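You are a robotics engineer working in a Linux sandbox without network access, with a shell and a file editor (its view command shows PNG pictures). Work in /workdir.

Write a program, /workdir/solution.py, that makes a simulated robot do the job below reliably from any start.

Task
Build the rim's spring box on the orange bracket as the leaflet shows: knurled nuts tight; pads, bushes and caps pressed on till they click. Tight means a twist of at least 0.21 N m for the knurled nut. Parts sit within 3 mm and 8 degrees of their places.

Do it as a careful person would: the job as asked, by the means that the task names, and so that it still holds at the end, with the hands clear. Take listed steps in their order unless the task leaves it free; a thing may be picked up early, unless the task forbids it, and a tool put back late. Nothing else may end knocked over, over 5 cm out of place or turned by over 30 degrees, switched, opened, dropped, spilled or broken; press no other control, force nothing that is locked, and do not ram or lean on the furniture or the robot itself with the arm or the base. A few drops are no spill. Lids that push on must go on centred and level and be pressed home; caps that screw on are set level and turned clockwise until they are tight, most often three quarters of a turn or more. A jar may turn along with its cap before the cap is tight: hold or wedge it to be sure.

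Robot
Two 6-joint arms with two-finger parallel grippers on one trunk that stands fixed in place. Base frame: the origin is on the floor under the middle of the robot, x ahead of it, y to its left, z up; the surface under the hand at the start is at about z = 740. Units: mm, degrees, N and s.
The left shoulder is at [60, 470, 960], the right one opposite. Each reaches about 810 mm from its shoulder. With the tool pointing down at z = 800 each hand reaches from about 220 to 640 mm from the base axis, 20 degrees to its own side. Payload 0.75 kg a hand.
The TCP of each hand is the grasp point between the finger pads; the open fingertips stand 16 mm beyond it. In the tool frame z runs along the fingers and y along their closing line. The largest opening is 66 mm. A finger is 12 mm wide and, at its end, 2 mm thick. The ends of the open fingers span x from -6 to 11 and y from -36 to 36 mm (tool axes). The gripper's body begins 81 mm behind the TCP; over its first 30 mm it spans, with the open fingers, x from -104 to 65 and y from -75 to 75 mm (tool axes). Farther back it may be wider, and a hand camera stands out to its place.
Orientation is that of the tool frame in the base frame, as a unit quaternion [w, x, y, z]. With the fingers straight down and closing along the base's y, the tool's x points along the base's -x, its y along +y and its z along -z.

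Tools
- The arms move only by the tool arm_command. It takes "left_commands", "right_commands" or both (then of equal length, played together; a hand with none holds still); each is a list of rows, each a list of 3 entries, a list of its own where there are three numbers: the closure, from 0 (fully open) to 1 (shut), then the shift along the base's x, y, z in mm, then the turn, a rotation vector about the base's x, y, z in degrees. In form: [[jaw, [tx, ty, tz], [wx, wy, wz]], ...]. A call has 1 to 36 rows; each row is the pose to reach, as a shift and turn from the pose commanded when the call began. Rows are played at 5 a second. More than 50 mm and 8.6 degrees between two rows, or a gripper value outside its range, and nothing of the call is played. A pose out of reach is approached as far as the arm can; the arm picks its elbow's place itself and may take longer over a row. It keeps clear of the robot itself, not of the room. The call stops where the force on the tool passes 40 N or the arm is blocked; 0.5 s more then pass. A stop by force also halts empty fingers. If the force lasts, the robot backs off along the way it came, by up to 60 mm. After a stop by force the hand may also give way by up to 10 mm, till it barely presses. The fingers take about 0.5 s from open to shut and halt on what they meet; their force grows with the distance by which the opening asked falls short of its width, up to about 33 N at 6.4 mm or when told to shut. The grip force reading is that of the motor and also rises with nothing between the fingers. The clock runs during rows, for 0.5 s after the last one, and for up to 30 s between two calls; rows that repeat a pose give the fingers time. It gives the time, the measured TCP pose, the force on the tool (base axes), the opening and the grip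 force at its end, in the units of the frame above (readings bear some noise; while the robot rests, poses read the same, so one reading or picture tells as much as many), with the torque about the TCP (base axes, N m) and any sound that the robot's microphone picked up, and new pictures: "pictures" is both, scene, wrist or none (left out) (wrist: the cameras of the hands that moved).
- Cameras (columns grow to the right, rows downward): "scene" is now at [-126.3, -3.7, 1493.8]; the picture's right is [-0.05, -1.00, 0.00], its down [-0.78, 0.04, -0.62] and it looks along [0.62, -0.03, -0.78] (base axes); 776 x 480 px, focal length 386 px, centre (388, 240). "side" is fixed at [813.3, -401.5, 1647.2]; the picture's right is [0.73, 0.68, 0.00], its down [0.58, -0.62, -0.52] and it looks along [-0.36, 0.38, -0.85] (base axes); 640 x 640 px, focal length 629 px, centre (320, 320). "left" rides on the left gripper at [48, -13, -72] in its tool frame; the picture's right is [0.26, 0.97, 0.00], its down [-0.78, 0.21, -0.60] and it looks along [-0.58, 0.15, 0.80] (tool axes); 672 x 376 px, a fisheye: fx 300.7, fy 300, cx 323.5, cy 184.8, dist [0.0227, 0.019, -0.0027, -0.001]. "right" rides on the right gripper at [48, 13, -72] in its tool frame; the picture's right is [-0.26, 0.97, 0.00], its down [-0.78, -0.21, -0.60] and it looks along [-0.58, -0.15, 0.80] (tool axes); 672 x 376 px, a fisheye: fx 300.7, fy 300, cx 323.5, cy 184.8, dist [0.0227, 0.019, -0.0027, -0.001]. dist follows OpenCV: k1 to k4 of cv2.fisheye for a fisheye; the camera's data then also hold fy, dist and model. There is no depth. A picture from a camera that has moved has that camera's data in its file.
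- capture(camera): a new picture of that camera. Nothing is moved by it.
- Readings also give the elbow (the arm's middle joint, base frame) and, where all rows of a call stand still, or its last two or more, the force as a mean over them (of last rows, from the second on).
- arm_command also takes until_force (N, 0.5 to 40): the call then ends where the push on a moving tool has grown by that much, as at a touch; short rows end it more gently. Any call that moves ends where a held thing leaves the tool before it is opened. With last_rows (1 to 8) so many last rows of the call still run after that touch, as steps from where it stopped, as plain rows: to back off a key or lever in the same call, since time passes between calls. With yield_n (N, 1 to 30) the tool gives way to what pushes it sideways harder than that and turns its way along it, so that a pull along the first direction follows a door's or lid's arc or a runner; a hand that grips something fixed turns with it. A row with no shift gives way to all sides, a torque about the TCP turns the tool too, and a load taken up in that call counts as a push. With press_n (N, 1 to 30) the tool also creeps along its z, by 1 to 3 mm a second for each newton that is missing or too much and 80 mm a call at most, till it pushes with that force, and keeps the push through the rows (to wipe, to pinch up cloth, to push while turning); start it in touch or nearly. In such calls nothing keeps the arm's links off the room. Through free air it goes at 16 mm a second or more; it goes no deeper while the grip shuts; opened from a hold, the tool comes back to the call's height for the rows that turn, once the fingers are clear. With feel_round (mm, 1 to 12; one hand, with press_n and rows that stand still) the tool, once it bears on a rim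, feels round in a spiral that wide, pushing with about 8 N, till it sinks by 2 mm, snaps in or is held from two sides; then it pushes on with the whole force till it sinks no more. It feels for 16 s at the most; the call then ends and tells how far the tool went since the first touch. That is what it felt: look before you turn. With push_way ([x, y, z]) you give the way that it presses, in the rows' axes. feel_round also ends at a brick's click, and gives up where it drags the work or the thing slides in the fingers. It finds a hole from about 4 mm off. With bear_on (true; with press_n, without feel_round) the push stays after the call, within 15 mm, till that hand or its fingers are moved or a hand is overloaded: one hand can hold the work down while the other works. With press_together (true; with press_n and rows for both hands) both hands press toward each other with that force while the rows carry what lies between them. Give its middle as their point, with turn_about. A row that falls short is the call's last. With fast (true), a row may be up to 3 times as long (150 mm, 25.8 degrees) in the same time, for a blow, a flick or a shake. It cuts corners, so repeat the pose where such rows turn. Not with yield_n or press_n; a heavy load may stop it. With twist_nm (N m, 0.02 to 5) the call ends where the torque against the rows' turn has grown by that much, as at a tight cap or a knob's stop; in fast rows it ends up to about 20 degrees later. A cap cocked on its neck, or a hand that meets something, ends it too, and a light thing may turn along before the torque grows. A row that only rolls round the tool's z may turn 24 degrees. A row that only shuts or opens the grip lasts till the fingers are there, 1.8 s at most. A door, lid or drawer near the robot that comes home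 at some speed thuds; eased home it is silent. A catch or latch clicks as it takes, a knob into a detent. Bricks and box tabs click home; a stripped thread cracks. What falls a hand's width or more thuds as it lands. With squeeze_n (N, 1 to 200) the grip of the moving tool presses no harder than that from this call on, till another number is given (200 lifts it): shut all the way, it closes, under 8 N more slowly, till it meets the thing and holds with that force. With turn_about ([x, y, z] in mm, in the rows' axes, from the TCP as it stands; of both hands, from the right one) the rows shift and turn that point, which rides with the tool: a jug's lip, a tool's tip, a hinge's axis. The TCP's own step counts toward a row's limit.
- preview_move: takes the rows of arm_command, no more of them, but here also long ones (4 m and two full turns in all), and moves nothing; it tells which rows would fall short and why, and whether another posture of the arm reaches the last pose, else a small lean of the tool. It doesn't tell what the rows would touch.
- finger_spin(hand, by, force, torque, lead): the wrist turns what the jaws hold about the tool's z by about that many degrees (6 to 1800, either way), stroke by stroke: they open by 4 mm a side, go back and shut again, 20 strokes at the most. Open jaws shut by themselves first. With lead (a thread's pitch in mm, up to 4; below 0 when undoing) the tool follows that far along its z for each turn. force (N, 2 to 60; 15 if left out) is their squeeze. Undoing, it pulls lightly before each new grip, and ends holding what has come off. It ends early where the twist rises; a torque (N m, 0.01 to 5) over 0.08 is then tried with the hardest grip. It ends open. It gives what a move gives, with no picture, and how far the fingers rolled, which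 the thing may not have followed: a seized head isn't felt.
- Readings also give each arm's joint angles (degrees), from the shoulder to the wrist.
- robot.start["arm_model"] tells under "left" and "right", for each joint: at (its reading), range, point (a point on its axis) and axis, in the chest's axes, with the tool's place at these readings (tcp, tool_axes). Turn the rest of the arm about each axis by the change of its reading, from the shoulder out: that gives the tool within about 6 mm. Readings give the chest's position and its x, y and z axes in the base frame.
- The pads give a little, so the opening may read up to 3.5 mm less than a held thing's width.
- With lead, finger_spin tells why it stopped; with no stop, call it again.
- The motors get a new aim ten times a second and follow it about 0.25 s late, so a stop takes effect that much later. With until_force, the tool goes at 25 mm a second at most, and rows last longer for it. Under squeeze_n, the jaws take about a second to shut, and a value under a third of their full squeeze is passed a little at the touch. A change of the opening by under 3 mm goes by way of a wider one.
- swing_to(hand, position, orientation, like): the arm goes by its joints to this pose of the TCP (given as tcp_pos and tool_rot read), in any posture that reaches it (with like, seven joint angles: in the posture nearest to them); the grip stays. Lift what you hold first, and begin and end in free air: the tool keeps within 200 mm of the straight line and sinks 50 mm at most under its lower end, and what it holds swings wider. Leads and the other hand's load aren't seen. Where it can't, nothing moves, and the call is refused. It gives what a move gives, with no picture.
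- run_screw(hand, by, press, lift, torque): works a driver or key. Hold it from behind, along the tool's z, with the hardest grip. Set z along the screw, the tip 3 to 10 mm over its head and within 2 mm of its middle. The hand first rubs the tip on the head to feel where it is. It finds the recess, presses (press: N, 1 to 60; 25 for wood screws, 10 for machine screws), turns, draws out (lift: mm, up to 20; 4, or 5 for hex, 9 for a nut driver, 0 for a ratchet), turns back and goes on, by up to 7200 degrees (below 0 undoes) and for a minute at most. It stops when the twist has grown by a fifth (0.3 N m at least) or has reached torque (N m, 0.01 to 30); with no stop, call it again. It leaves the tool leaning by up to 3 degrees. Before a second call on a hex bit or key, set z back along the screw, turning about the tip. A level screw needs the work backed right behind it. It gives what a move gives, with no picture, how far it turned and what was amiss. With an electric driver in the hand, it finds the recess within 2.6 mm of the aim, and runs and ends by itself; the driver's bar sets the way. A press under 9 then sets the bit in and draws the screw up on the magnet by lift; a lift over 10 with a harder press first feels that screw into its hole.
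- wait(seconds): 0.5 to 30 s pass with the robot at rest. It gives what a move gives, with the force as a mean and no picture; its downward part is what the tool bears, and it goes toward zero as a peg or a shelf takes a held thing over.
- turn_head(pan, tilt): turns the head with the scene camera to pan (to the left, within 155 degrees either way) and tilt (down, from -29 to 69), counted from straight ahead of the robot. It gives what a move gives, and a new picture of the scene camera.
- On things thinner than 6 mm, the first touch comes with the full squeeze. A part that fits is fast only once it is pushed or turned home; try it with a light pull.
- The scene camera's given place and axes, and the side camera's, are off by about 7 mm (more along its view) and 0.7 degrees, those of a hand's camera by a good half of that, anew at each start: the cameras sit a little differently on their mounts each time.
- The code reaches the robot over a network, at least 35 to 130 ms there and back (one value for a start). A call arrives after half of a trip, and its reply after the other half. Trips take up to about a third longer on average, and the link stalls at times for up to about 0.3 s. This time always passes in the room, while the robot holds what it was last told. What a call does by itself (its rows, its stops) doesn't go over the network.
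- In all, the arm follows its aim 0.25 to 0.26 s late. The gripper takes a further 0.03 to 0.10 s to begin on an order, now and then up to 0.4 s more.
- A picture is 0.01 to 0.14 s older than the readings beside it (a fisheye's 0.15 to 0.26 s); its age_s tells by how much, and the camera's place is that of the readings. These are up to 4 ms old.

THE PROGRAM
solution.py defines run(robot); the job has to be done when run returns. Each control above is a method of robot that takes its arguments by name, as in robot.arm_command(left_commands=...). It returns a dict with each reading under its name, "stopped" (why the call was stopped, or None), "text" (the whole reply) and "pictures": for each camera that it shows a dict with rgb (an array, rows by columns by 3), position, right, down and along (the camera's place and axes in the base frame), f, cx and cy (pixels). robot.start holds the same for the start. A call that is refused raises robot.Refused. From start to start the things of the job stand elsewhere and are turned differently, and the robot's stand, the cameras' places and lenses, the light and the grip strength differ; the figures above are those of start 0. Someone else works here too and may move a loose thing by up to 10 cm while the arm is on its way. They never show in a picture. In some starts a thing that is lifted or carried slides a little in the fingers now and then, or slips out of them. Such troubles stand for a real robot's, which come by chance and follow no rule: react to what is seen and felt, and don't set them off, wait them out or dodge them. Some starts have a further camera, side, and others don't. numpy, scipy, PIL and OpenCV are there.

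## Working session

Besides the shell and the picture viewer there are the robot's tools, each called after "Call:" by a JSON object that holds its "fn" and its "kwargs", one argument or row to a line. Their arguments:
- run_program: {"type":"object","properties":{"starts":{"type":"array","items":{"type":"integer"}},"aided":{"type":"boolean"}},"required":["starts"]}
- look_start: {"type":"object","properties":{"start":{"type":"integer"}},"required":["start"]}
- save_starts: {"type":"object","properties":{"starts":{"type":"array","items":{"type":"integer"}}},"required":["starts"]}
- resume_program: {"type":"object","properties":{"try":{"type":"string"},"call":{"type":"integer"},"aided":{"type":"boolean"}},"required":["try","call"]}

Start 0 reads:
time: 0.0
left_tcp_pos: [308.7, 173.0, 1087.0]
left_tool_rot: [-0.004, 0.002, 1.0, 0.004]
left_force: [-0.6, 0.1, 0.9]
left_torque: [0.02, -0.02, 0.0]
left_finger_gap: 66.2
left_gripper_force: 0.1
left_joint angles: [50.0, 6.3, 0.0, 77.0, 0.1, 97.4, 49.8]
left_elbow: [118.3, 399.2, 1254.3]
right_tcp_pos: [343.0, -79.9, 1018.3]
right_tool_rot: [-0.005, -0.003, 1.0, -0.007]
right_force: [0.0, 1.3, 0.4]
right_torque: [0.01, -0.02, -0.01]
right_finger_gap: 66.2
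right_gripper_force: 0.1
right_joint angles: [54.0, 26.1, 0.0, 61.0, 0.0, 93.8, 53.7]
right_elbow: [168.2, -322.3, 1202.2]
chest position: [0.1, 0.2, 960.0]
chest axes: [[1.0, 0.0, 0.0], [0.0, 1.0, 0.0], [0.0, 0.0, 1.0]]
head pan, tilt: [-2.6, 51.4]
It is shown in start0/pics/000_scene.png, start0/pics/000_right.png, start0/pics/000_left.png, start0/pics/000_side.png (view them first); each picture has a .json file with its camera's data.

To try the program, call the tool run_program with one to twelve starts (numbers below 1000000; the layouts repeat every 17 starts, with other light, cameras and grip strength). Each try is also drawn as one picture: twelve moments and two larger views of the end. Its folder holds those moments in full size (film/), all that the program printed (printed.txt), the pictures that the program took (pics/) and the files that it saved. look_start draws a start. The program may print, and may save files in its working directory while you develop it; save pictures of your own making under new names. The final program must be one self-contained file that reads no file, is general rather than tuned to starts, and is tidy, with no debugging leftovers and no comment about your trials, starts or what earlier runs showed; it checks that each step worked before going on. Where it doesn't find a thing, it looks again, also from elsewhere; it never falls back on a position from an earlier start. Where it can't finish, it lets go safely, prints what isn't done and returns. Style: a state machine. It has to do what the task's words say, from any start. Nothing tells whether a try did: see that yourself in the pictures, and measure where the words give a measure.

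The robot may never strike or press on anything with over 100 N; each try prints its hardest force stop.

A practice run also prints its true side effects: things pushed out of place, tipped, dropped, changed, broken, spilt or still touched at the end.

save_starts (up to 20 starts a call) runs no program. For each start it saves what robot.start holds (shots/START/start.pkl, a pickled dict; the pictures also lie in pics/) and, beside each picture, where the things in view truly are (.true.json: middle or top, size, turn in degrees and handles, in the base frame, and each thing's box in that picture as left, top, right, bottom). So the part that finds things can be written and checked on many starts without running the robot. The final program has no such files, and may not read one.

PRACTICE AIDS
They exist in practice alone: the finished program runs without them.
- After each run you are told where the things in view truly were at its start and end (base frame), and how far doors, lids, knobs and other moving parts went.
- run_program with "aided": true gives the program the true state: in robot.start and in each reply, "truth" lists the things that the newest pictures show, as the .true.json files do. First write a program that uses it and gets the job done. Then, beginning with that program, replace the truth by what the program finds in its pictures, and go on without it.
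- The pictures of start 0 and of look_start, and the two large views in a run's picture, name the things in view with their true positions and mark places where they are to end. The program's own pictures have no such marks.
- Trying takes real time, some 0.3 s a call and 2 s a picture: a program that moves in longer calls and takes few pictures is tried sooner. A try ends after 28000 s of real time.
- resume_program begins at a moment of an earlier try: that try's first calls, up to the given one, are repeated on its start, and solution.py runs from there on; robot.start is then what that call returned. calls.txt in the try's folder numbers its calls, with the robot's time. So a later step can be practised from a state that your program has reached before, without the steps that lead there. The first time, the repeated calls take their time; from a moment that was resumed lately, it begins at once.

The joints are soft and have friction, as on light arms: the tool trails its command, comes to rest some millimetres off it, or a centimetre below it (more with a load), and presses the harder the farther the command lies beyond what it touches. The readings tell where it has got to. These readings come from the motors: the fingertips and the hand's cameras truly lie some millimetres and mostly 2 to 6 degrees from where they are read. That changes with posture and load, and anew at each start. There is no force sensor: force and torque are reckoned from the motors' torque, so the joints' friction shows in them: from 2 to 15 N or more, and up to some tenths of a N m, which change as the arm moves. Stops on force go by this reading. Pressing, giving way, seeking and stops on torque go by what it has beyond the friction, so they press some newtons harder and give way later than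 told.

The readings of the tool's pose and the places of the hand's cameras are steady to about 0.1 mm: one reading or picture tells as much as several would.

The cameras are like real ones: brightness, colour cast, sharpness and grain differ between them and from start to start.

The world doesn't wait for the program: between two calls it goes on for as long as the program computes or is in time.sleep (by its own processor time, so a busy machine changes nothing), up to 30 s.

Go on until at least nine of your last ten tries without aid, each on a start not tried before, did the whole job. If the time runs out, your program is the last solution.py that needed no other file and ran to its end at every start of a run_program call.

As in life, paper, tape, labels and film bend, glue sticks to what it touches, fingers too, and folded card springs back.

```bash
cd /workdir; ls -laR . | head -50; cat start0/pics/*.json; nproc; free -g; python3 -V; pip list 2>/dev/null | head -50
```

```text
.:
total 16
drwxr-xr-x  4 agent agent 4096 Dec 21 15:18 .
drwxr-xr-x 22 root  root  4096 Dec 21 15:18 ..
drwxr-xr-x  2 agent agent 4096 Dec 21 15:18 pics
drwxr-xr-x  3 agent agent 4096 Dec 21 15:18 start0

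./pics:
total 8
drwxr-xr-x 2 agent agent 4096 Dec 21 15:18 .
drwxr-xr-x 4 agent agent 4096 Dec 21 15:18 ..

./start0:
total 12
drwxr-xr-x 3 agent agent 4096 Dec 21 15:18 .
drwxr-xr-x 4 agent agent 4096 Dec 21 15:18 ..
drwxr-xr-x 2 agent agent 4096 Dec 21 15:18 pics

./start0/pics:
total 1632
drwxr-xr-x 2 agent agent   4096 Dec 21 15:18 .
drwxr-xr-x 3 agent agent   4096 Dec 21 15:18 ..
-rw-r--r-- 1 agent agent    271 Jan  1  1970 000_left.json
-rw-r--r-- 1 agent agent 305074 Jan  1  1970 000_left.png
-rw-r--r-- 1 agent agent    272 Jan  1  1970 000_right.json
-rw-r--r-- 1 agent agent 316279 Jan  1  1970 000_right.png
-rw-r--r-- 1 agent agent    195 Jan  1  1970 000_scene.json
-rw-r--r-- 1 agent agent 462796 Jan  1  1970 000_scene.png
-rw-r--r-- 1 agent agent    194 Jan  1  1970 000_side.json
-rw-r--r-- 1 agent agent 554851 Jan  1  1970 000_side.png
{"position": [260.3, 160.8, 1160.0], "right": [-0.2539, 0.9671, 0.0109], "down": [0.7817, 0.1986, 0.5913], "along": [0.5696, 0.1587, -0.8064], "f": 300.7, "cx": 323.5, "cy": 184.8, "fy": 300.0, "dist": [0.0227, 0.019, -0.0027, -0.001], "model": "fisheye", "age_s": 0.231}{"position": [294.8, -65.8, 1090.8], "right": [0.2503, 0.968, -0.0152], "down": [0.7828, -0.1932, 0.5915], "along": [0.5697, -0.1599, -0.8062], "f": 300.7, "cx": 323.5, "cy": 184.8, "fy": 300.0, "dist": [0.0227, 0.019, -0.0027, -0.001], "model": "fisheye", "age_s": 0.217}{"position": [-126.3, -3.7, 1493.8], "right": [-0.0454, -0.999, 0.0], "down": [-0.7809, 0.0355, -0.6236], "along": [0.623, -0.0283, -0.7817], "f": 386.1, "cx": 388.0, "cy": 240.0, "age_s": 0.102}{"position": [813.3, -401.5, 1647.2], "right": [0.73, 0.6834, 0.0], "down": [0.5837, -0.6235, -0.5201], "along": [-0.3554, 0.3797, -0.8541], "f": 629.3, "cx": 320.0, "cy": 320.0, "age_s": 0.082}2
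               total        used        free      shared  buff/cache   available
Mem:               3           0           3           0           0           3
Swap:              0           0           0
Python 3.13.15
```

View /workdir/start0/pics/000_scene.png

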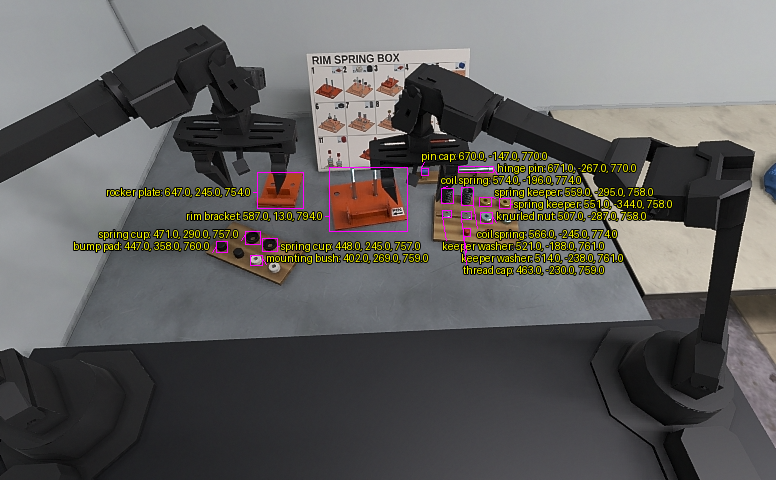

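View /workdir/start0/pics/000_right.png

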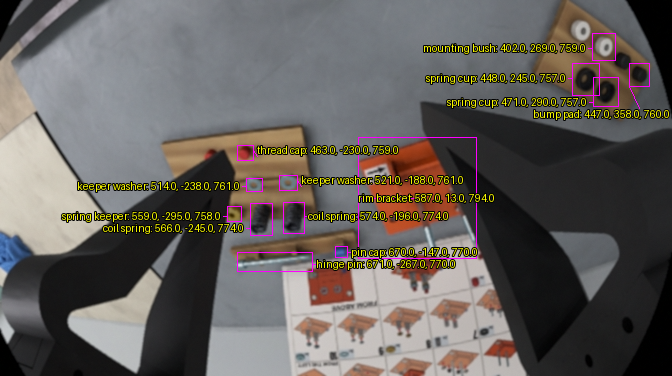

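View /workdir/start0/pics/000_left.png

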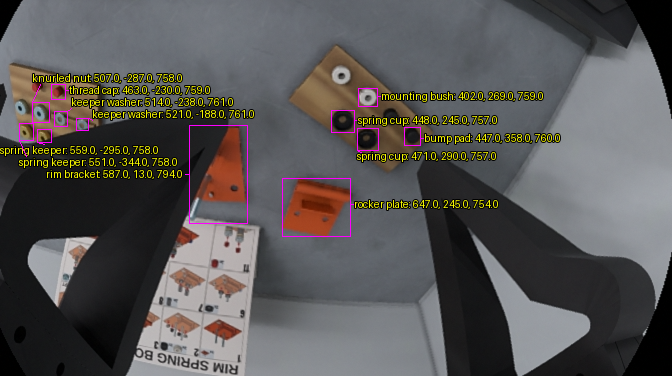

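View /workdir/start0/pics/000_side.png

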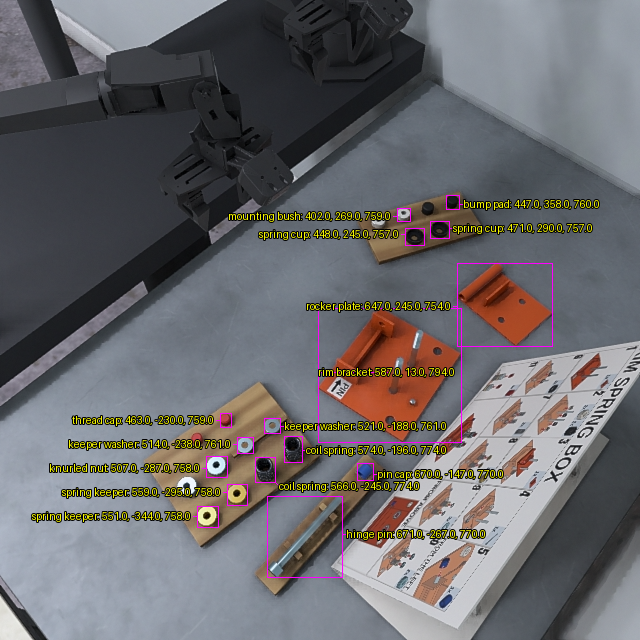

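Call:
{"fn": "save_starts", "kwargs": {
  "starts": [0,1,2,3,4,5,6,7,8,9,10,11,12,13,14,15,16]
}}

```text
shots/0: start.pkl, pics/000_scene.true.json, pics/000_right.true.json, pics/000_left.true.json, pics/000_side.true.json
shots/1: start.pkl, pics/000_scene.true.json, pics/000_right.true.json, pics/000_left.true.json, pics/000_side.true.json
shots/2: start.pkl, pics/000_scene.true.json, pics/000_right.true.json, pics/000_left.true.json, pics/000_side.true.json
shots/3: start.pkl, pics/000_scene.true.json, pics/000_right.true.json, pics/000_left.true.json, pics/000_side.true.json
shots/4: start.pkl, pics/000_scene.true.json, pics/000_right.true.json, pics/000_left.true.json, pics/000_side.true.json
shots/5: start.pkl, pics/000_scene.true.json, pics/000_right.true.json, pics/000_left.true.json, pics/000_side.true.json
shots/6: start.pkl, pics/000_scene.true.json, pics/000_right.true.json, pics/000_left.true.json, pics/000_side.true.json
shots/7: start.pkl, pics/000_scene.true.json, pics/000_right.true.json, pics/000_left.true.json, pics/000_side.true.json
shots/8: start.pkl, pics/000_scene.true.json, pics/000_right.true.json, pics/000_left.true.json, pics/000_side.true.json
shots/9: start.pkl, pics/000_scene.true.json, pics/000_right.true.json, pics/000_left.true.json, pics/000_side.true.json
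shots/10: start.pkl, pics/000_scene.true.json, pics/000_right.true.json, pics/000_left.true.json, pics/000_side.true.json
shots/11: start.pkl, pics/000_scene.true.json, pics/000_right.true.json, pics/000_left.true.json, pics/000_side.true.json
shots/12: start.pkl, pics/000_scene.true.json, pics/000_right.true.json, pics/000_left.true.json, pics/000_side.true.json
shots/13: start.pkl, pics/000_scene.true.json, pics/000_right.true.json, pics/000_left.true.json, pics/000_side.true.json
shots/14: start.pkl, pics/000_scene.true.json, pics/000_right.true.json, pics/000_left.true.json, pics/000_side.true.json
shots/15: start.pkl, pics/000_scene.true.json, pics/000_right.true.json, pics/000_left.true.json, pics/000_side.true.json
shots/16: start.pkl, pics/000_scene.true.json, pics/000_right.true.json, pics/000_left.true.json, pics/000_side.true.json
```

Call:
{"fn": "look_start", "kwargs": {
  "start": 1
}}

```text
time: 0.0
left_tcp_pos: [395.8, 275.5, 1023.6]
left_tool_rot: [-0.006, 0.002, 1.0, 0.004]
left_force: [-0.4, -0.6, -0.3]
left_torque: [-0.02, 0.01, 0.0]
left_finger_gap: 65.7
left_gripper_force: 0.1
left_joint angles: [30.1, 6.4, 0.0, 89.0, -0.1, 85.5, 29.9]
left_elbow: [139.5, 422.6, 1249.5]
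right_tcp_pos: [340.5, -91.8, 1038.4]
right_tool_rot: [-0.004, -0.002, 1.0, -0.006]
right_force: [0.1, 0.4, -0.7]
right_torque: [-0.02, 0.02, -0.02]
right_finger_gap: 66.1
right_gripper_force: 0.1
right_joint angles: [53.4, 23.7, 0.0, 61.0, 0.0, 96.2, 53.2]
right_elbow: [164.0, -328.1, 1212.8]
chest position: [-0.0, -0.2, 960.0]
chest axes: [[1.0, -0.0002, 0.0], [0.0002, 1.0, 0.0], [0.0, 0.0, 1.0]]
head pan, tilt: [7.5, 39.1]
pictures: runs/002_start1/pics/000_scene.png, runs/002_start1/pics/000_right.png, runs/002_start1/pics/000_left.png, runs/002_start1/pics/000_side.png
```

```bash
cd /workdir; cat shots/0/pics/000_side.true.json; echo; python3 -c "
import pickle
d=pickle.load(open('shots/0/start.pkl','rb'))
for k,v in d.items():
    if k=='pictures':
        for c,p in v.items(): print(c,{a:(b if a!='rgb' else b.shape) for a,b in p.items()})
    else: print(k,':',v)
"; ls shots/0 shots/0/pics runs/*
```

```text
{"time_s": 0.0, "things": [{"name": "rim bracket", "centre": [587.0, 13.0, 794.0], "size": [184.0, 156.0, 108.0], "yaw": -82.0, "tilt": 0, "foot_top_z": [740.0, 848.0], "box": [318, 308, 461, 442]}, {"name": "rocker plate", "centre": [647.0, 245.0, 754.0], "size": [96.0, 130.0, 28.0], "yaw": -95.0, "tilt": 0, "foot_top_z": [740.0, 768.0], "box": [457, 263, 552, 346]}, {"name": "hinge pin", "centre": [671.0, -267.0, 770.0], "size": [18.0, 18.0, 136.0], "yaw": 0.0, "tilt": 90, "foot_top_z": [759.0, 780.0], "box": [267, 496, 342, 577]}, {"name": "spring cup", "centre": [471.0, 290.0, 757.0], "size": [32.0, 32.0, 10.0], "yaw": -117.0, "tilt": 0, "foot_top_z": [752.0, 762.0], "box": [430, 221, 449, 238]}, {"name": "coil spring", "centre": [574.0, -196.0, 774.0], "size": [26.0, 26.0, 45.0], "yaw": -99.0, "tilt": 0, "foot_top_z": [752.0, 797.0], "box": [284, 436,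 302, 462]}, {"name": "spring keeper", "centre": [559.0, -295.0, 758.0], "size": [28.0, 28.0, 13.0], "yaw": -99.0, "tilt": 0, "foot_top_z": [752.0, 765.0], "box": [227, 484, 247, 505]}, {"name": "keeper washer", "centre": [521.0, -188.0, 761.0], "size": [24.0, 24.0, 2.0], "yaw": -99.0, "tilt": 0, "foot_top_z": [760.0, 762.0], "box": [264, 418, 280, 433]}, {"name": "spring cup", "centre": [448.0, 245.0, 757.0], "size": [32.0, 32.0, 10.0], "yaw": -117.0, "tilt": 0, "foot_top_z": [752.0, 762.0], "box": [405, 228, 424, 245]}, {"name": "coil spring", "centre": [566.0, -245.0, 774.0], "size": [26.0, 26.0, 45.0], "yaw": -29.0, "tilt": 0, "foot_top_z": [752.0, 797.0], "box": [255, 457, 275, 482]}, {"name": "spring keeper", "centre": [551.0, -344.0, 758.0], "size": [28.0, 28.0, 13.0], "yaw": -99.0, "tilt": 0, "foot_top_z": [752.0, 765.0], "box": [197, 506, 218, 527]}, {"name": "keeper washer", "centre": [514.0, -238.0, 761.0], "size": [24.0, 24.0, 2.0], "yaw": -99.0, "tilt": 0, "foot_top_z": [760.0, 762.0], "box": [237, 437, 253, 453]}, {"name": "pin cap", "centre": [670.0, -147.0, 770.0], "size": [18.0, 18.0, 17.0], "yaw": 0.0, "tilt": 90, "foot_top_z": [759.0, 781.0], "box": [357, 463, 373, 480]}, {"name": "bump pad", "centre": [447.0, 358.0, 760.0], "size": [22.0, 22.0, 16.0], "yaw": -117.0, "tilt": 0, "foot_top_z": [752.0, 768.0], "box": [446, 195, 459, 209]}, {"name": "mounting bush", "centre": [402.0, 269.0, 759.0], "size": [24.0, 24.0, 14.0], "yaw": -117.0, "tilt": 0, "foot_top_z": [752.0, 766.0], "box": [397, 208, 410, 221]}, {"name": "knurled nut", "centre": [507.0, -287.0, 758.0], "size": [28.0, 28.0, 12.0], "yaw": -99.0, "tilt": 0, "foot_top_z": [752.0, 764.0], "box": [206, 456, 227, 477]}, {"name": "thread cap", "centre": [463.0, -230.0, 759.0], "size": [16.0, 16.0, 15.0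], "yaw": -99.0, "tilt": 0, "foot_top_z": [752.0, 767.0], "box": [220, 413, 231, 427]}]}
stopped : None
text : time: 0.0
left_tcp_pos: [308.7, 173.0, 1087.0]
left_tool_rot: [-0.004, 0.002, 1.0, 0.004]
left_force: [-0.6, 0.1, 0.9]
left_torque: [0.02, -0.02, 0.0]
left_finger_gap: 66.2
left_gripper_force: 0.1
left_joint angles: [50.0, 6.3, 0.0, 77.0, 0.1, 97.4, 49.8]
left_elbow: [118.3, 399.2, 1254.3]
right_tcp_pos: [343.0, -79.9, 1018.3]
right_tool_rot: [-0.005, -0.003, 1.0, -0.007]
right_force: [0.0, 1.3, 0.4]
right_torque: [0.01, -0.02, -0.01]
right_finger_gap: 66.2
right_gripper_force: 0.1
right_joint angles: [54.0, 26.1, 0.0, 61.0, 0.0, 93.8, 53.7]
right_elbow: [168.2, -322.3, 1202.2]
chest position: [0.1, 0.2, 960.0]
chest axes: [[1.0, 0.0, 0.0], [0.0, 1.0, 0.0], [0.0, 0.0, 1.0]]
head pan, tilt: [-2.6, 51.4]
time : 0.0
left_tcp_pos : [308.7, 173.0, 1087.0]
left_tool_rot : [-0.004, 0.002, 1.0, 0.004]
left_force : [-0.6, 0.1, 0.9]
left_torque : [0.02, -0.02, 0.0]
left_finger_gap : 66.2
left_gripper_force : 0.1
left_joint angles : [50.0, 6.3, 0.0, 77.0, 0.1, 97.4, 49.8]
left_elbow : [118.3, 399.2, 1254.3]
right_tcp_pos : [343.0, -79.9, 1018.3]
right_tool_rot : [-0.005, -0.003, 1.0, -0.007]
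right_force : [0.0, 1.3, 0.4]
right_torque : [0.01, -0.02, -0.01]
right_finger_gap : 66.2
right_gripper_force : 0.1
right_joint angles : [54.0, 26.1, 0.0, 61.0, 0.0, 93.8, 53.7]
right_elbow : [168.2, -322.3, 1202.2]
chest position : [0.1, 0.2, 960.0]
chest axes : [[1.0, 0.0, 0.0], [0.0, 1.0, 0.0], [0.0, 0.0, 1.0]]
head pan, tilt : [-2.6, 51.4]
scene {'position': array([-126.3,   -3.7, 1493.8]), 'right': array([-0.0454, -0.999 ,  0.    ]), 'down': array([-0.7809,  0.0355, -0.6236]), 'along': array([ 0.623 , -0.0283, -0.7817]), 'f': 386.1, 'cx': 388.0, 'cy': 240.0, 'age_s': 0.102, 'rgb': (480, 776, 3)}
right {'position': array([ 294.8,  -65.8, 1090.8]), 'right': array([ 0.2503,  0.968 , -0.0152]), 'down': array([ 0.7828, -0.1932,  0.5915]), 'along': array([ 0.5697, -0.1599, -0.8062]), 'f': 300.7, 'cx': 323.5, 'cy': 184.8, 'fy': 300.0, 'dist': array([ 0.0227,  0.019 , -0.0027, -0.001 ]), 'model': 'fisheye', 'age_s': 0.217, 'rgb': (376, 672, 3)}
left {'position': array([ 260.3,  160.8, 1160. ]), 'right': array([-0.2539,  0.9671,  0.0109]), 'down': array([0.7817, 0.1986, 0.5913]), 'along': array([ 0.5696,  0.1587, -0.8064]), 'f': 300.7, 'cx': 323.5, 'cy': 184.8, 'fy': 300.0, 'dist': array([ 0.0227,  0.019 , -0.0027, -0.001 ]), 'model': 'fisheye', 'age_s': 0.231, 'rgb': (376, 672, 3)}
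side {'position': array([ 813.3, -401.5, 1647.2]), 'right': array([0.73  , 0.6834, 0.    ]), 'down': array([ 0.5837, -0.6235, -0.5201]), 'along': array([-0.3554,  0.3797, -0.8541]), 'f': 629.3, 'cx': 320.0, 'cy': 320.0, 'age_s': 0.082, 'rgb': (640, 640, 3)}
arm_model : {'left': {'at': [50.01, 6.27, 0.0, 77.03, 0.12, 97.43, 49.8], 'range': [[-175.0, 175.0], [-104.0, 70.0], [0.0, 0.0], [2.0, 178.0], [-175.0, 175.0], [-105.0, 126.0], [-175.0, 175.0]], 'point': [[60.0, 470.0, -48.0], [60.0, 470.0, 0.0], [60.0, 470.0, 0.0], [119.1, 399.6, 291.7], [246.8, 247.4, 315.0], [310.6, 171.3, 326.7], [309.6, 172.2, 222.0]], 'axis': [[0.0, 0.0, -1.0], [0.7661, 0.6427, 0.0], [0.0, 0.0, 0.0], [0.7661, 0.6427, 0.0], [-0.6383, 0.7609, -0.1167], [0.7663, 0.6425, -0.0021], [0.0098, -0.0084, 0.9999]], 'slides': [False, False, False, False, False, False, False], 'tcp': [308.7, 173.0, 127.0], 'tool_axes': [[-1.0, 0.003, 0.009], [0.0031, 1.0, 0.0084], [-0.009, 0.0084, -0.9999]]}, 'right': {'at': [54.03, 26.12, 0.0, 61.04, 0.03, 93.81, 53.69], 'range': [[-175.0, 175.0], [-104.0, 70.0], [0.0, 0.0], [2.0, 178.0], [-175.0, 175.0], [-105.0, 126.0], [-175.0, 175.0]], 'point': [[60.0, -470.0, -48.1], [60.0, -470.0, 0.0], [60.0, -470.0, 0.0], [169.0, -319.8, 243.2], [286.3, -158.2, 253.1], [344.9, -77.3, 258.0], [343.9, -78.7, 153.3]], 'axis': [[0.0, 0.0, 1.0], [-0.8094, 0.5873, 0.0], [0.0, 0.0, 0.0], [-0.8094, 0.5873, 0.0], [0.5866, 0.8084, 0.0495], [-0.8094, 0.5873, 0.0005], [-0.0104, -0.0134, -0.9999]], 'slides': [False, False, False, False, False, False, False], 'tcp': [342.9, -80.0, 58.3], 'tool_axes': [[-0.9999, -0.0052, 0.0097], [-0.0053, 0.9999, -0.0133], [-0.0096, -0.0134, -0.9999]]}}
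runs/002_start1:
pics

shots/0:
pics
start.pkl

shots/0/pics:
000_left.json
000_left.png
000_left.true.json
000_right.json
000_right.png
000_right.true.json
000_scene.json
000_scene.png
000_scene.true.json
000_side.json
000_side.png
000_side.true.json
```

View /workdir/runs/002_start1/pics/000_scene.png

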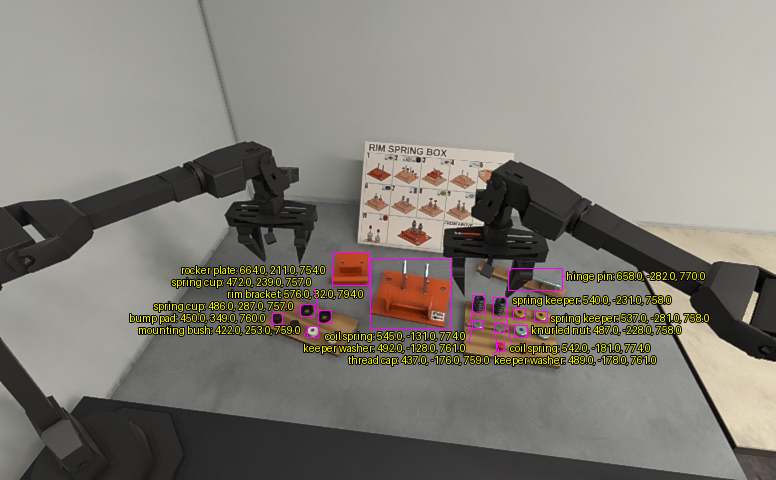

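View /workdir/runs/002_start1/pics/000_side.png

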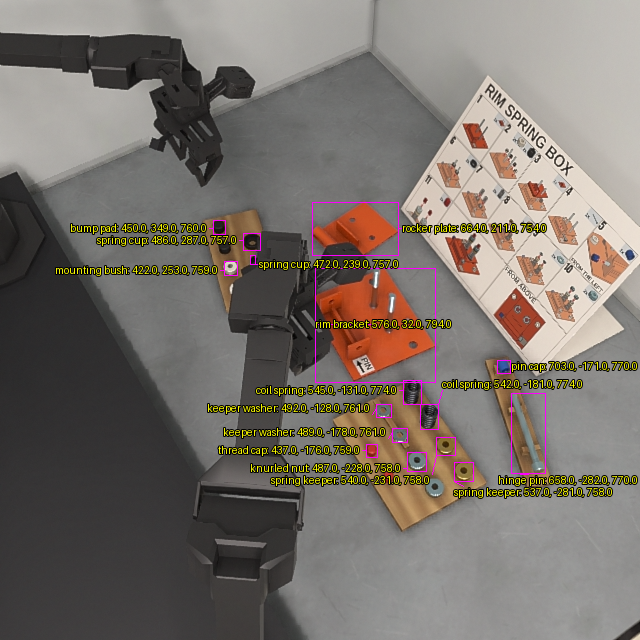

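```bash
cd /workdir; cat > lay.py <<'E'
import json,glob,pickle
for s in range(17):
    th={}
    for f in glob.glob(f'shots/{s}/pics/*.true.json'):
        for t in json.load(open(f))['things']:
            th[(t['name'],tuple(t['centre']))]=t
    d=pickle.load(open(f'shots/{s}/start.pkl','rb'))
    print('---',s,list(d['pictures']),d['left_tcp_pos'],d['right_tcp_pos'],d['head pan, tilt'],d['chest position'],d['pictures']['scene']['position'],d['pictures']['scene']['f'],d['pictures']['left']['f'],d['pictures']['left']['rgb'].shape, d['pictures']['scene']['rgb'].shape)
    print('; '.join(f"{k[0]} {[int(x) for x in k[1]]} {int(t['yaw'])}" for k,t in sorted(th.items())))
E
python3 lay.py
python3 -c "
from PIL import Image
W=Image.new('RGB',(776*3,480*3))
for i,s in enumerate(range(2,11)):
    W.paste(Image.open(f'shots/{s}/pics/000_scene.png'),((i%3)*776,(i//3)*480))
W.save('m.png')
"; python3 -c "import cv2,scipy,numpy;print(cv2.__version__,scipy.__version__,numpy.__version__)"; python3 -c "import matplotlib" ; python3 -c "import torch"; python3 -c "import mujoco"; python3 -c "import sklearn"; which gcc g++ cc
```

```text
--- 0 ['scene', 'right', 'left', 'side'] [308.7, 173.0, 1087.0] [343.0, -79.9, 1018.3] [-2.6, 51.4] [0.1, 0.2, 960.0] [-126.3   -3.7 1493.8] 386.1 300.7 (376, 672, 3) (480, 776, 3)
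bump pad [447, 358, 760] -117; coil spring [566, -245, 774] -29; coil spring [574, -196, 774] -99; hinge pin [671, -267, 770] 0; keeper washer [514, -238, 761] -99; keeper washer [521, -188, 761] -99; knurled nut [507, -287, 758] -99; mounting bush [402, 269, 759] -117; pin cap [670, -147, 770] 0; rim bracket [587, 13, 794] -82; rocker plate [647, 245, 754] -95; spring cup [448, 245, 757] -117; spring cup [471, 290, 757] -117; spring keeper [551, -344, 758] -99; spring keeper [559, -295, 758] -99; thread cap [463, -230, 759] -99
--- 1 ['scene', 'right', 'left', 'side'] [395.8, 275.5, 1023.6] [340.5, -91.8, 1038.4] [7.5, 39.1] [-0.0, -0.2, 960.0] [-115.8   12.  1512.5] 392.6 300.7 (376, 672, 3) (480, 776, 3)
bump pad [450, 349, 760] -106; coil spring [542, -181, 774] -23; coil spring [545, -131, 774] -93; hinge pin [658, -282, 770] -22; keeper washer [489, -178, 761] -93; keeper washer [492, -128, 761] -93; knurled nut [487, -228, 758] -93; mounting bush [422, 253, 759] -106; pin cap [703, -171, 770] -22; rim bracket [576, 32, 794] -97; rocker plate [664, 211, 754] -83; spring cup [472, 239, 757] -106; spring cup [486, 287, 757] -106; spring keeper [537, -281, 758] -93; spring keeper [540, -231, 758] -93; thread cap [437, -176, 759] -93
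--- 2 ['scene', 'right', 'left', 'side'] [367.0, 199.3, 1038.5] [280.4, -66.6, 1079.8] [9.1, 52.6] [0.0, -0.0, 959.9] [-128.5   12.5 1492.2] 290.0 300.7 (376, 672, 3) (480, 776, 3)
bump pad [437, 353, 760] -86; coil spring [511, -158, 774] -89; coil spring [512, -208, 774] -19; hinge pin [695, -197, 770] 12; keeper washer [458, -160, 761] -89; keeper washer [459, -210, 761] -89; knurled nut [461, -260, 758] -89; mounting bush [443, 253, 759] -86; pin cap [671, -79, 770] 12; rim bracket [532, -4, 794] -78; rocker plate [666, 257, 754] -58; spring cup [492, 307, 757] -86; spring cup [495, 257, 757] -86; spring keeper [514, -258, 758] -89; spring keeper [515, -308, 758] -89; thread cap [408, -211, 759] -89
--- 3 ['scene', 'right', 'left', 'side'] [265.0, 115.9, 1080.7] [321.2, -144.5, 996.7] [-13.0, 55.0] [0.1, 0.1, 960.1] [-130.5  -17.6 1486.3] 336.9 300.7 (376, 672, 3) (480, 776, 3)
bump pad [401, 292, 760] -63; coil spring [427, -147, 774] -70; coil spring [443, -194, 774] 0; hinge pin [609, -300, 770] 17; keeper washer [377, -165, 761] -70; keeper washer [394, -212, 761] -70; knurled nut [410, -259, 758] -70; mounting bush [446, 203, 759] -63; pin cap [573, -186, 770] 17; rim bracket [578, 8, 794] -91; rocker plate [659, 203, 754] -107; spring cup [470, 271, 757] -63; spring cup [492, 226, 757] -63; spring keeper [460, -241, 758] -70; spring keeper [477, -289, 758] -70; thread cap [345, -230, 759] -70
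--- 4 ['scene', 'right', 'left', 'side'] [312.3, 166.6, 1103.6] [339.8, -93.1, 995.6] [-9.0, 42.4] [-0.0, 0.1, 959.7] [-118.8  -14.1 1507.3] 319.3 300.7 (376, 672, 3) (480, 776, 3)
bump pad [413, 353, 760] -69; coil spring [521, -153, 774] -64; coil spring [543, -198, 774] 6; hinge pin [676, -246, 770] -12; keeper washer [473, -176, 761] -64; keeper washer [495, -221, 761] -64; knurled nut [517, -266, 758] -64; mounting bush [448, 259, 759] -69; pin cap [700, -128, 770] -12; rim bracket [609, 28, 794] -85; rocker plate [659, 229, 754] -76; spring cup [479, 324, 757] -69; spring cup [497, 278, 757] -69; spring keeper [565, -243, 758] -64; spring keeper [586, -288, 758] -64; thread cap [448, -244, 759] -64
--- 5 ['scene', 'right', 'left', 'side'] [265.6, 115.0, 1092.6] [331.0, -121.5, 1021.5] [-12.8, 48.0] [-0.0, -0.0, 960.0] [-124.8  -18.7 1498.8] 370.7 300.7 (376, 672, 3) (480, 776, 3)
bump pad [468, 341, 760] -106; coil spring [572, -248, 774] -40; coil spring [589, -201, 774] -110; hinge pin [699, -232, 770] 3; keeper washer [522, -229, 761] -110; keeper washer [540, -182, 761] -110; knurled nut [505, -276, 758] -110; mounting bush [441, 245, 759] -106; pin cap [692, -112, 770] 3; rim bracket [567, 8, 794] -95; rocker plate [653, 211, 754] -95; spring cup [491, 231, 757] -106; spring cup [504, 279, 757] -106; spring keeper [537, -341, 758] -110; spring keeper [554, -295, 758] -110; thread cap [473, -211, 759] -110
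--- 6 ['scene', 'right', 'left', 'side'] [308.0, 174.3, 1055.6] [342.8, -81.6, 1035.2] [11.5, 59.2] [-0.0, 0.2, 960.0] [-136.6   14.3 1483.5] 311.8 300.7 (376, 672, 3) (480, 776, 3)
bump pad [457, 381, 760] -99; coil spring [575, -232, 774] -26; coil spring [580, -182, 774] -96; hinge pin [688, -220, 770] -1; keeper washer [523, -226, 761] -96; keeper washer [527, -177, 761] -96; knurled nut [518, -276, 758] -96; mounting bush [442, 282, 759] -99; pin cap [689, -100, 770] -1; rim bracket [529, 14, 794] -88; rocker plate [666, 245, 754] -78; spring cup [493, 274, 757] -99; spring cup [501, 324, 757] -99; spring keeper [566, -331, 758] -96; spring keeper [571, -281, 758] -96; thread cap [471, -221, 759] -96
--- 7 ['scene', 'right', 'left', 'side'] [304.5, 179.1, 1111.7] [341.9, -85.2, 1036.8] [-9.8, 54.9] [0.0, 0.1, 959.9] [-131.2  -13.1 1489.1] 388.9 300.7 (376, 672, 3) (480, 776, 3)
bump pad [460, 365, 760] -93; coil spring [588, -150, 774] -85; coil spring [592, -199, 774] -15; hinge pin [670, -273, 770] 1; keeper washer [535, -155, 761] -85; keeper washer [540, -204, 761] -85; knurled nut [544, -254, 758] -85; mounting bush [455, 265, 759] -93; pin cap [667, -153, 770] 1; rim bracket [596, 30, 794] -98; rocker plate [650, 253, 754] -93; spring cup [507, 263, 757] -93; spring cup [509, 313, 757] -93; spring keeper [597, -249, 758] -85; spring keeper [602, -299, 758] -85; thread cap [488, -209, 759] -85
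--- 8 ['scene', 'right', 'left', 'side'] [262.6, 120.7, 1081.6] [330.2, -124.3, 1054.3] [-8.6, 52.8] [-0.1, 0.1, 960.2] [-128.6  -11.8 1492. ] 334.6 300.7 (376, 672, 3) (480, 776, 3)
bump pad [480, 352, 760] -107; coil spring [578, -199, 774] -20; coil spring [578, -149, 774] -90; hinge pin [690, -240, 770] 9; keeper washer [525, -198, 761] -90; keeper washer [525, -148, 761] -90; knurled nut [524, -248, 758] -90; mounting bush [452, 256, 759] -107; pin cap [671, -121, 770] 9; rim bracket [533, 28, 794] -81; rocker plate [666, 206, 754] -83; spring cup [502, 241, 757] -107; spring cup [516, 289, 757] -107; spring keeper [577, -299, 758] -90; spring keeper [577, -249, 758] -90; thread cap [473, -198, 759] -90
--- 9 ['scene', 'right', 'left', 'side'] [370.8, 191.7, 1030.0] [281.0, -64.9, 1066.7] [-13.3, 54.3] [0.0, 0.1, 959.9] [-131.5  -17.9 1489.8] 343.5 300.7 (376, 672, 3) (480, 776, 3)
bump pad [434, 348, 760] -91; coil spring [571, -207, 774] -23; coil spring [574, -157, 774] -93; hinge pin [667, -246, 770] -10; keeper washer [518, -204, 761] -93; keeper washer [521, -154, 761] -93; knurled nut [515, -254, 758] -93; mounting bush [432, 248, 759] -91; pin cap [689, -128, 770] -10; rim bracket [550, 27, 794] -92; rocker plate [668, 248, 754] -99; spring cup [484, 247, 757] -91; spring cup [485, 297, 757] -91; spring keeper [565, -307, 758] -93; spring keeper [568, -257, 758] -93; thread cap [466, -201, 759] -93
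--- 10 ['scene', 'right', 'left', 'side'] [373.8, 186.6, 996.8] [326.8, -133.5, 1059.1] [-10.8, 44.3] [-0.0, 0.1, 960.0] [-120.8  -16.3 1504.3] 388.7 300.7 (376, 672, 3) (480, 776, 3)
bump pad [435, 300, 760] -95; coil spring [482, -114, 774] -80; coil spring [490, -163, 774] -10; hinge pin [628, -278, 770] 14; keeper washer [430, -123, 761] -80; keeper washer [438, -172, 761] -80; knurled nut [447, -221, 758] -80; mounting bush [427, 201, 759] -95; pin cap [600, -162, 770] 14; rim bracket [619, 29, 794] -89; rocker plate [651, 238, 754] -99; spring cup [479, 196, 757] -95; spring cup [483, 246, 757] -95; spring keeper [499, -213, 758] -80; spring keeper [507, -262, 758] -80; thread cap [387, -181, 759] -80
--- 11 ['scene', 'right', 'left', 'side'] [302.3, 183.3, 1075.8] [343.7, -76.0, 995.8] [10.0, 45.2] [-0.1, -0.2, 959.9] [-121.5   15.1 1502.9] 315.9 300.7 (376, 672, 3) (480, 776, 3)
bump pad [383, 345, 760] -80; coil spring [493, -182, 774] -57; coil spring [521, -224, 774] 13; hinge pin [677, -262, 770] -4; keeper washer [449, -211, 761] -57; keeper washer [476, -253, 761] -57; knurled nut [504, -295, 758] -57; mounting bush [401, 247, 759] -80; pin cap [686, -143, 770] -4; rim bracket [541, 26, 794] -115; rocker plate [669, 242, 754] -101; spring cup [443, 305, 757] -80; spring cup [452, 256, 757] -80; spring keeper [548, -266, 758] -57; spring keeper [575, -308, 758] -57; thread cap [433, -282, 759] -57
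--- 12 ['scene', 'right', 'left', 'side'] [368.1, 196.5, 997.1] [273.3, -92.5, 1062.2] [-10.6, 53.2] [-0.1, 0.2, 959.8] [-129.5  -14.5 1491.3] 395.3 300.7 (376, 672, 3) (480, 776, 3)
bump pad [459, 324, 760] -92; coil spring [514, -142, 774] -85; coil spring [519, -192, 774] -15; hinge pin [696, -285, 770] -3; keeper washer [461, -147, 761] -85; keeper washer [466, -197, 761] -85; knurled nut [471, -247, 758] -85; mounting bush [456, 224, 759] -92; pin cap [702, -166, 770] -3; rim bracket [533, 8, 794] -94; rocker plate [649, 204, 754] -98; spring cup [508, 222, 757] -92; spring cup [510, 272, 757] -92; spring keeper [524, -242, 758] -85; spring keeper [528, -292, 758] -85; thread cap [414, -202, 759] -85
--- 13 ['scene', 'right', 'left', 'side'] [370.2, 192.5, 997.2] [346.4, -690.7, 988.8] [-5.6, 50.7] [0.3, -0.0, 960.0] [-125.9   -7.9 1494.8] 382.4 300.7 (376, 672, 3) (480, 776, 3)
bump pad [455, 368, 760] -69; coil spring [583, -233, 774] -24; coil spring [587, -183, 774] -94; hinge pin [704, -291, 770] -4; keeper washer [531, -229, 761] -94; keeper washer [534, -179, 761] -94; knurled nut [527, -279, 758] -94; mounting bush [490, 275, 759] -69; pin cap [712, -171, 770] -4; rim bracket [585, 18, 794] -76; rocker plate [679, 230, 754] -88; spring cup [521, 340, 757] -69; spring cup [539, 293, 757] -69; spring keeper [576, -333, 758] -94; spring keeper [580, -283, 758] -94; thread cap [479, -225, 759] -94
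--- 14 ['scene', 'right', 'left', 'side'] [263.8, 118.1, 1089.6] [339.5, -94.8, 1039.4] [-12.3, 44.4] [-0.1, 0.0, 960.3] [-121.3  -18.6 1504. ] 355.9 300.7 (376, 672, 3) (480, 776, 3)
bump pad [449, 362, 760] -91; coil spring [504, -226, 774] -20; coil spring [504, -176, 774] -90; hinge pin [677, -278, 770] 9; keeper washer [451, -226, 761] -90; keeper washer [451, -176, 761] -90; knurled nut [452, -276, 758] -90; mounting bush [447, 262, 759] -91; pin cap [659, -160, 770] 9; rim bracket [566, 16, 794] -78; rocker plate [663, 244, 754] -107; spring cup [499, 261, 757] -91; spring cup [500, 311, 757] -91; spring keeper [505, -326, 758] -90; spring keeper [505, -276, 758] -90; thread cap [399, -226, 759] -90
--- 15 ['scene', 'right', 'left', 'side'] [315.2, 158.3, 1041.2] [331.6, -119.6, 996.7] [-6.5, 36.8] [0.1, -0.1, 960.1] [-112.8  -10.8 1515.4] 288.3 300.7 (376, 672, 3) (480, 776, 3)
bump pad [449, 351, 760] -117; coil spring [495, -193, 774] -20; coil spring [495, -143, 774] -90; hinge pin [674, -270, 770] 16; keeper washer [442, -193, 761] -90; keeper washer [442, -143, 761] -90; knurled nut [442, -243, 758] -90; mounting bush [403, 262, 759] -117; pin cap [641, -155, 770] 16; rim bracket [576, 31, 794] -82; rocker plate [670, 260, 754] -81; spring cup [449, 238, 757] -117; spring cup [472, 282, 757] -117; spring keeper [495, -243, 758] -90; spring keeper [496, -293, 758] -90; thread cap [390, -194, 759] -90
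--- 16 ['scene', 'right', 'left', 'side'] [263.2, 118.7, 1075.7] [334.4, -110.3, 996.4] [4.1, 41.7] [-0.1, 0.1, 960.1] [-117.3    6.5 1508.4] 347.6 300.7 (376, 672, 3) (480, 776, 3)
bump pad [432, 313, 760] -74; coil spring [511, -244, 774] -30; coil spring [520, -194, 774] -100; hinge pin [601, -301, 770] 6; keeper washer [458, -234, 761] -100; keeper washer [467, -185, 761] -100; knurled nut [449, -283, 758] -100; mounting bush [459, 217, 759] -74; pin cap [588, -182, 770] 6; rim bracket [531, 18, 794] -89; rocker plate [664, 234, 754] -123; spring cup [496, 279, 757] -74; spring cup [509, 231, 757] -74; spring keeper [492, -342, 758] -100; spring keeper [501, -293, 758] -100; thread cap [407, -225, 759] -100
4.12.0 1.16.1 2.3.5Traceback (most recent call last):
  File "<string>", line 1, in <module>
    import matplotlib
ModuleNotFoundError: No module named 'matplotlib'
Traceback (most recent call last):
  File "<string>", line 1, in <module>
    import torch
ModuleNotFoundError: No module named 'torch'
Traceback (most recent call last):
  File "<string>", line 1, in <module>
    import sklearn
ModuleNotFoundError: No module named 'sklearn'
which: no gcc in (/usr/local/sbin:/usr/local/bin:/usr/sbin:/usr/bin:/sbin:/bin)
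which: no g++ in (/usr/local/sbin:/usr/local/bin:/usr/sbin:/usr/bin:/sbin:/bin)
which: no cc in (/usr/local/sbin:/usr/local/bin:/usr/sbin:/usr/bin:/sbin:/bin)
```

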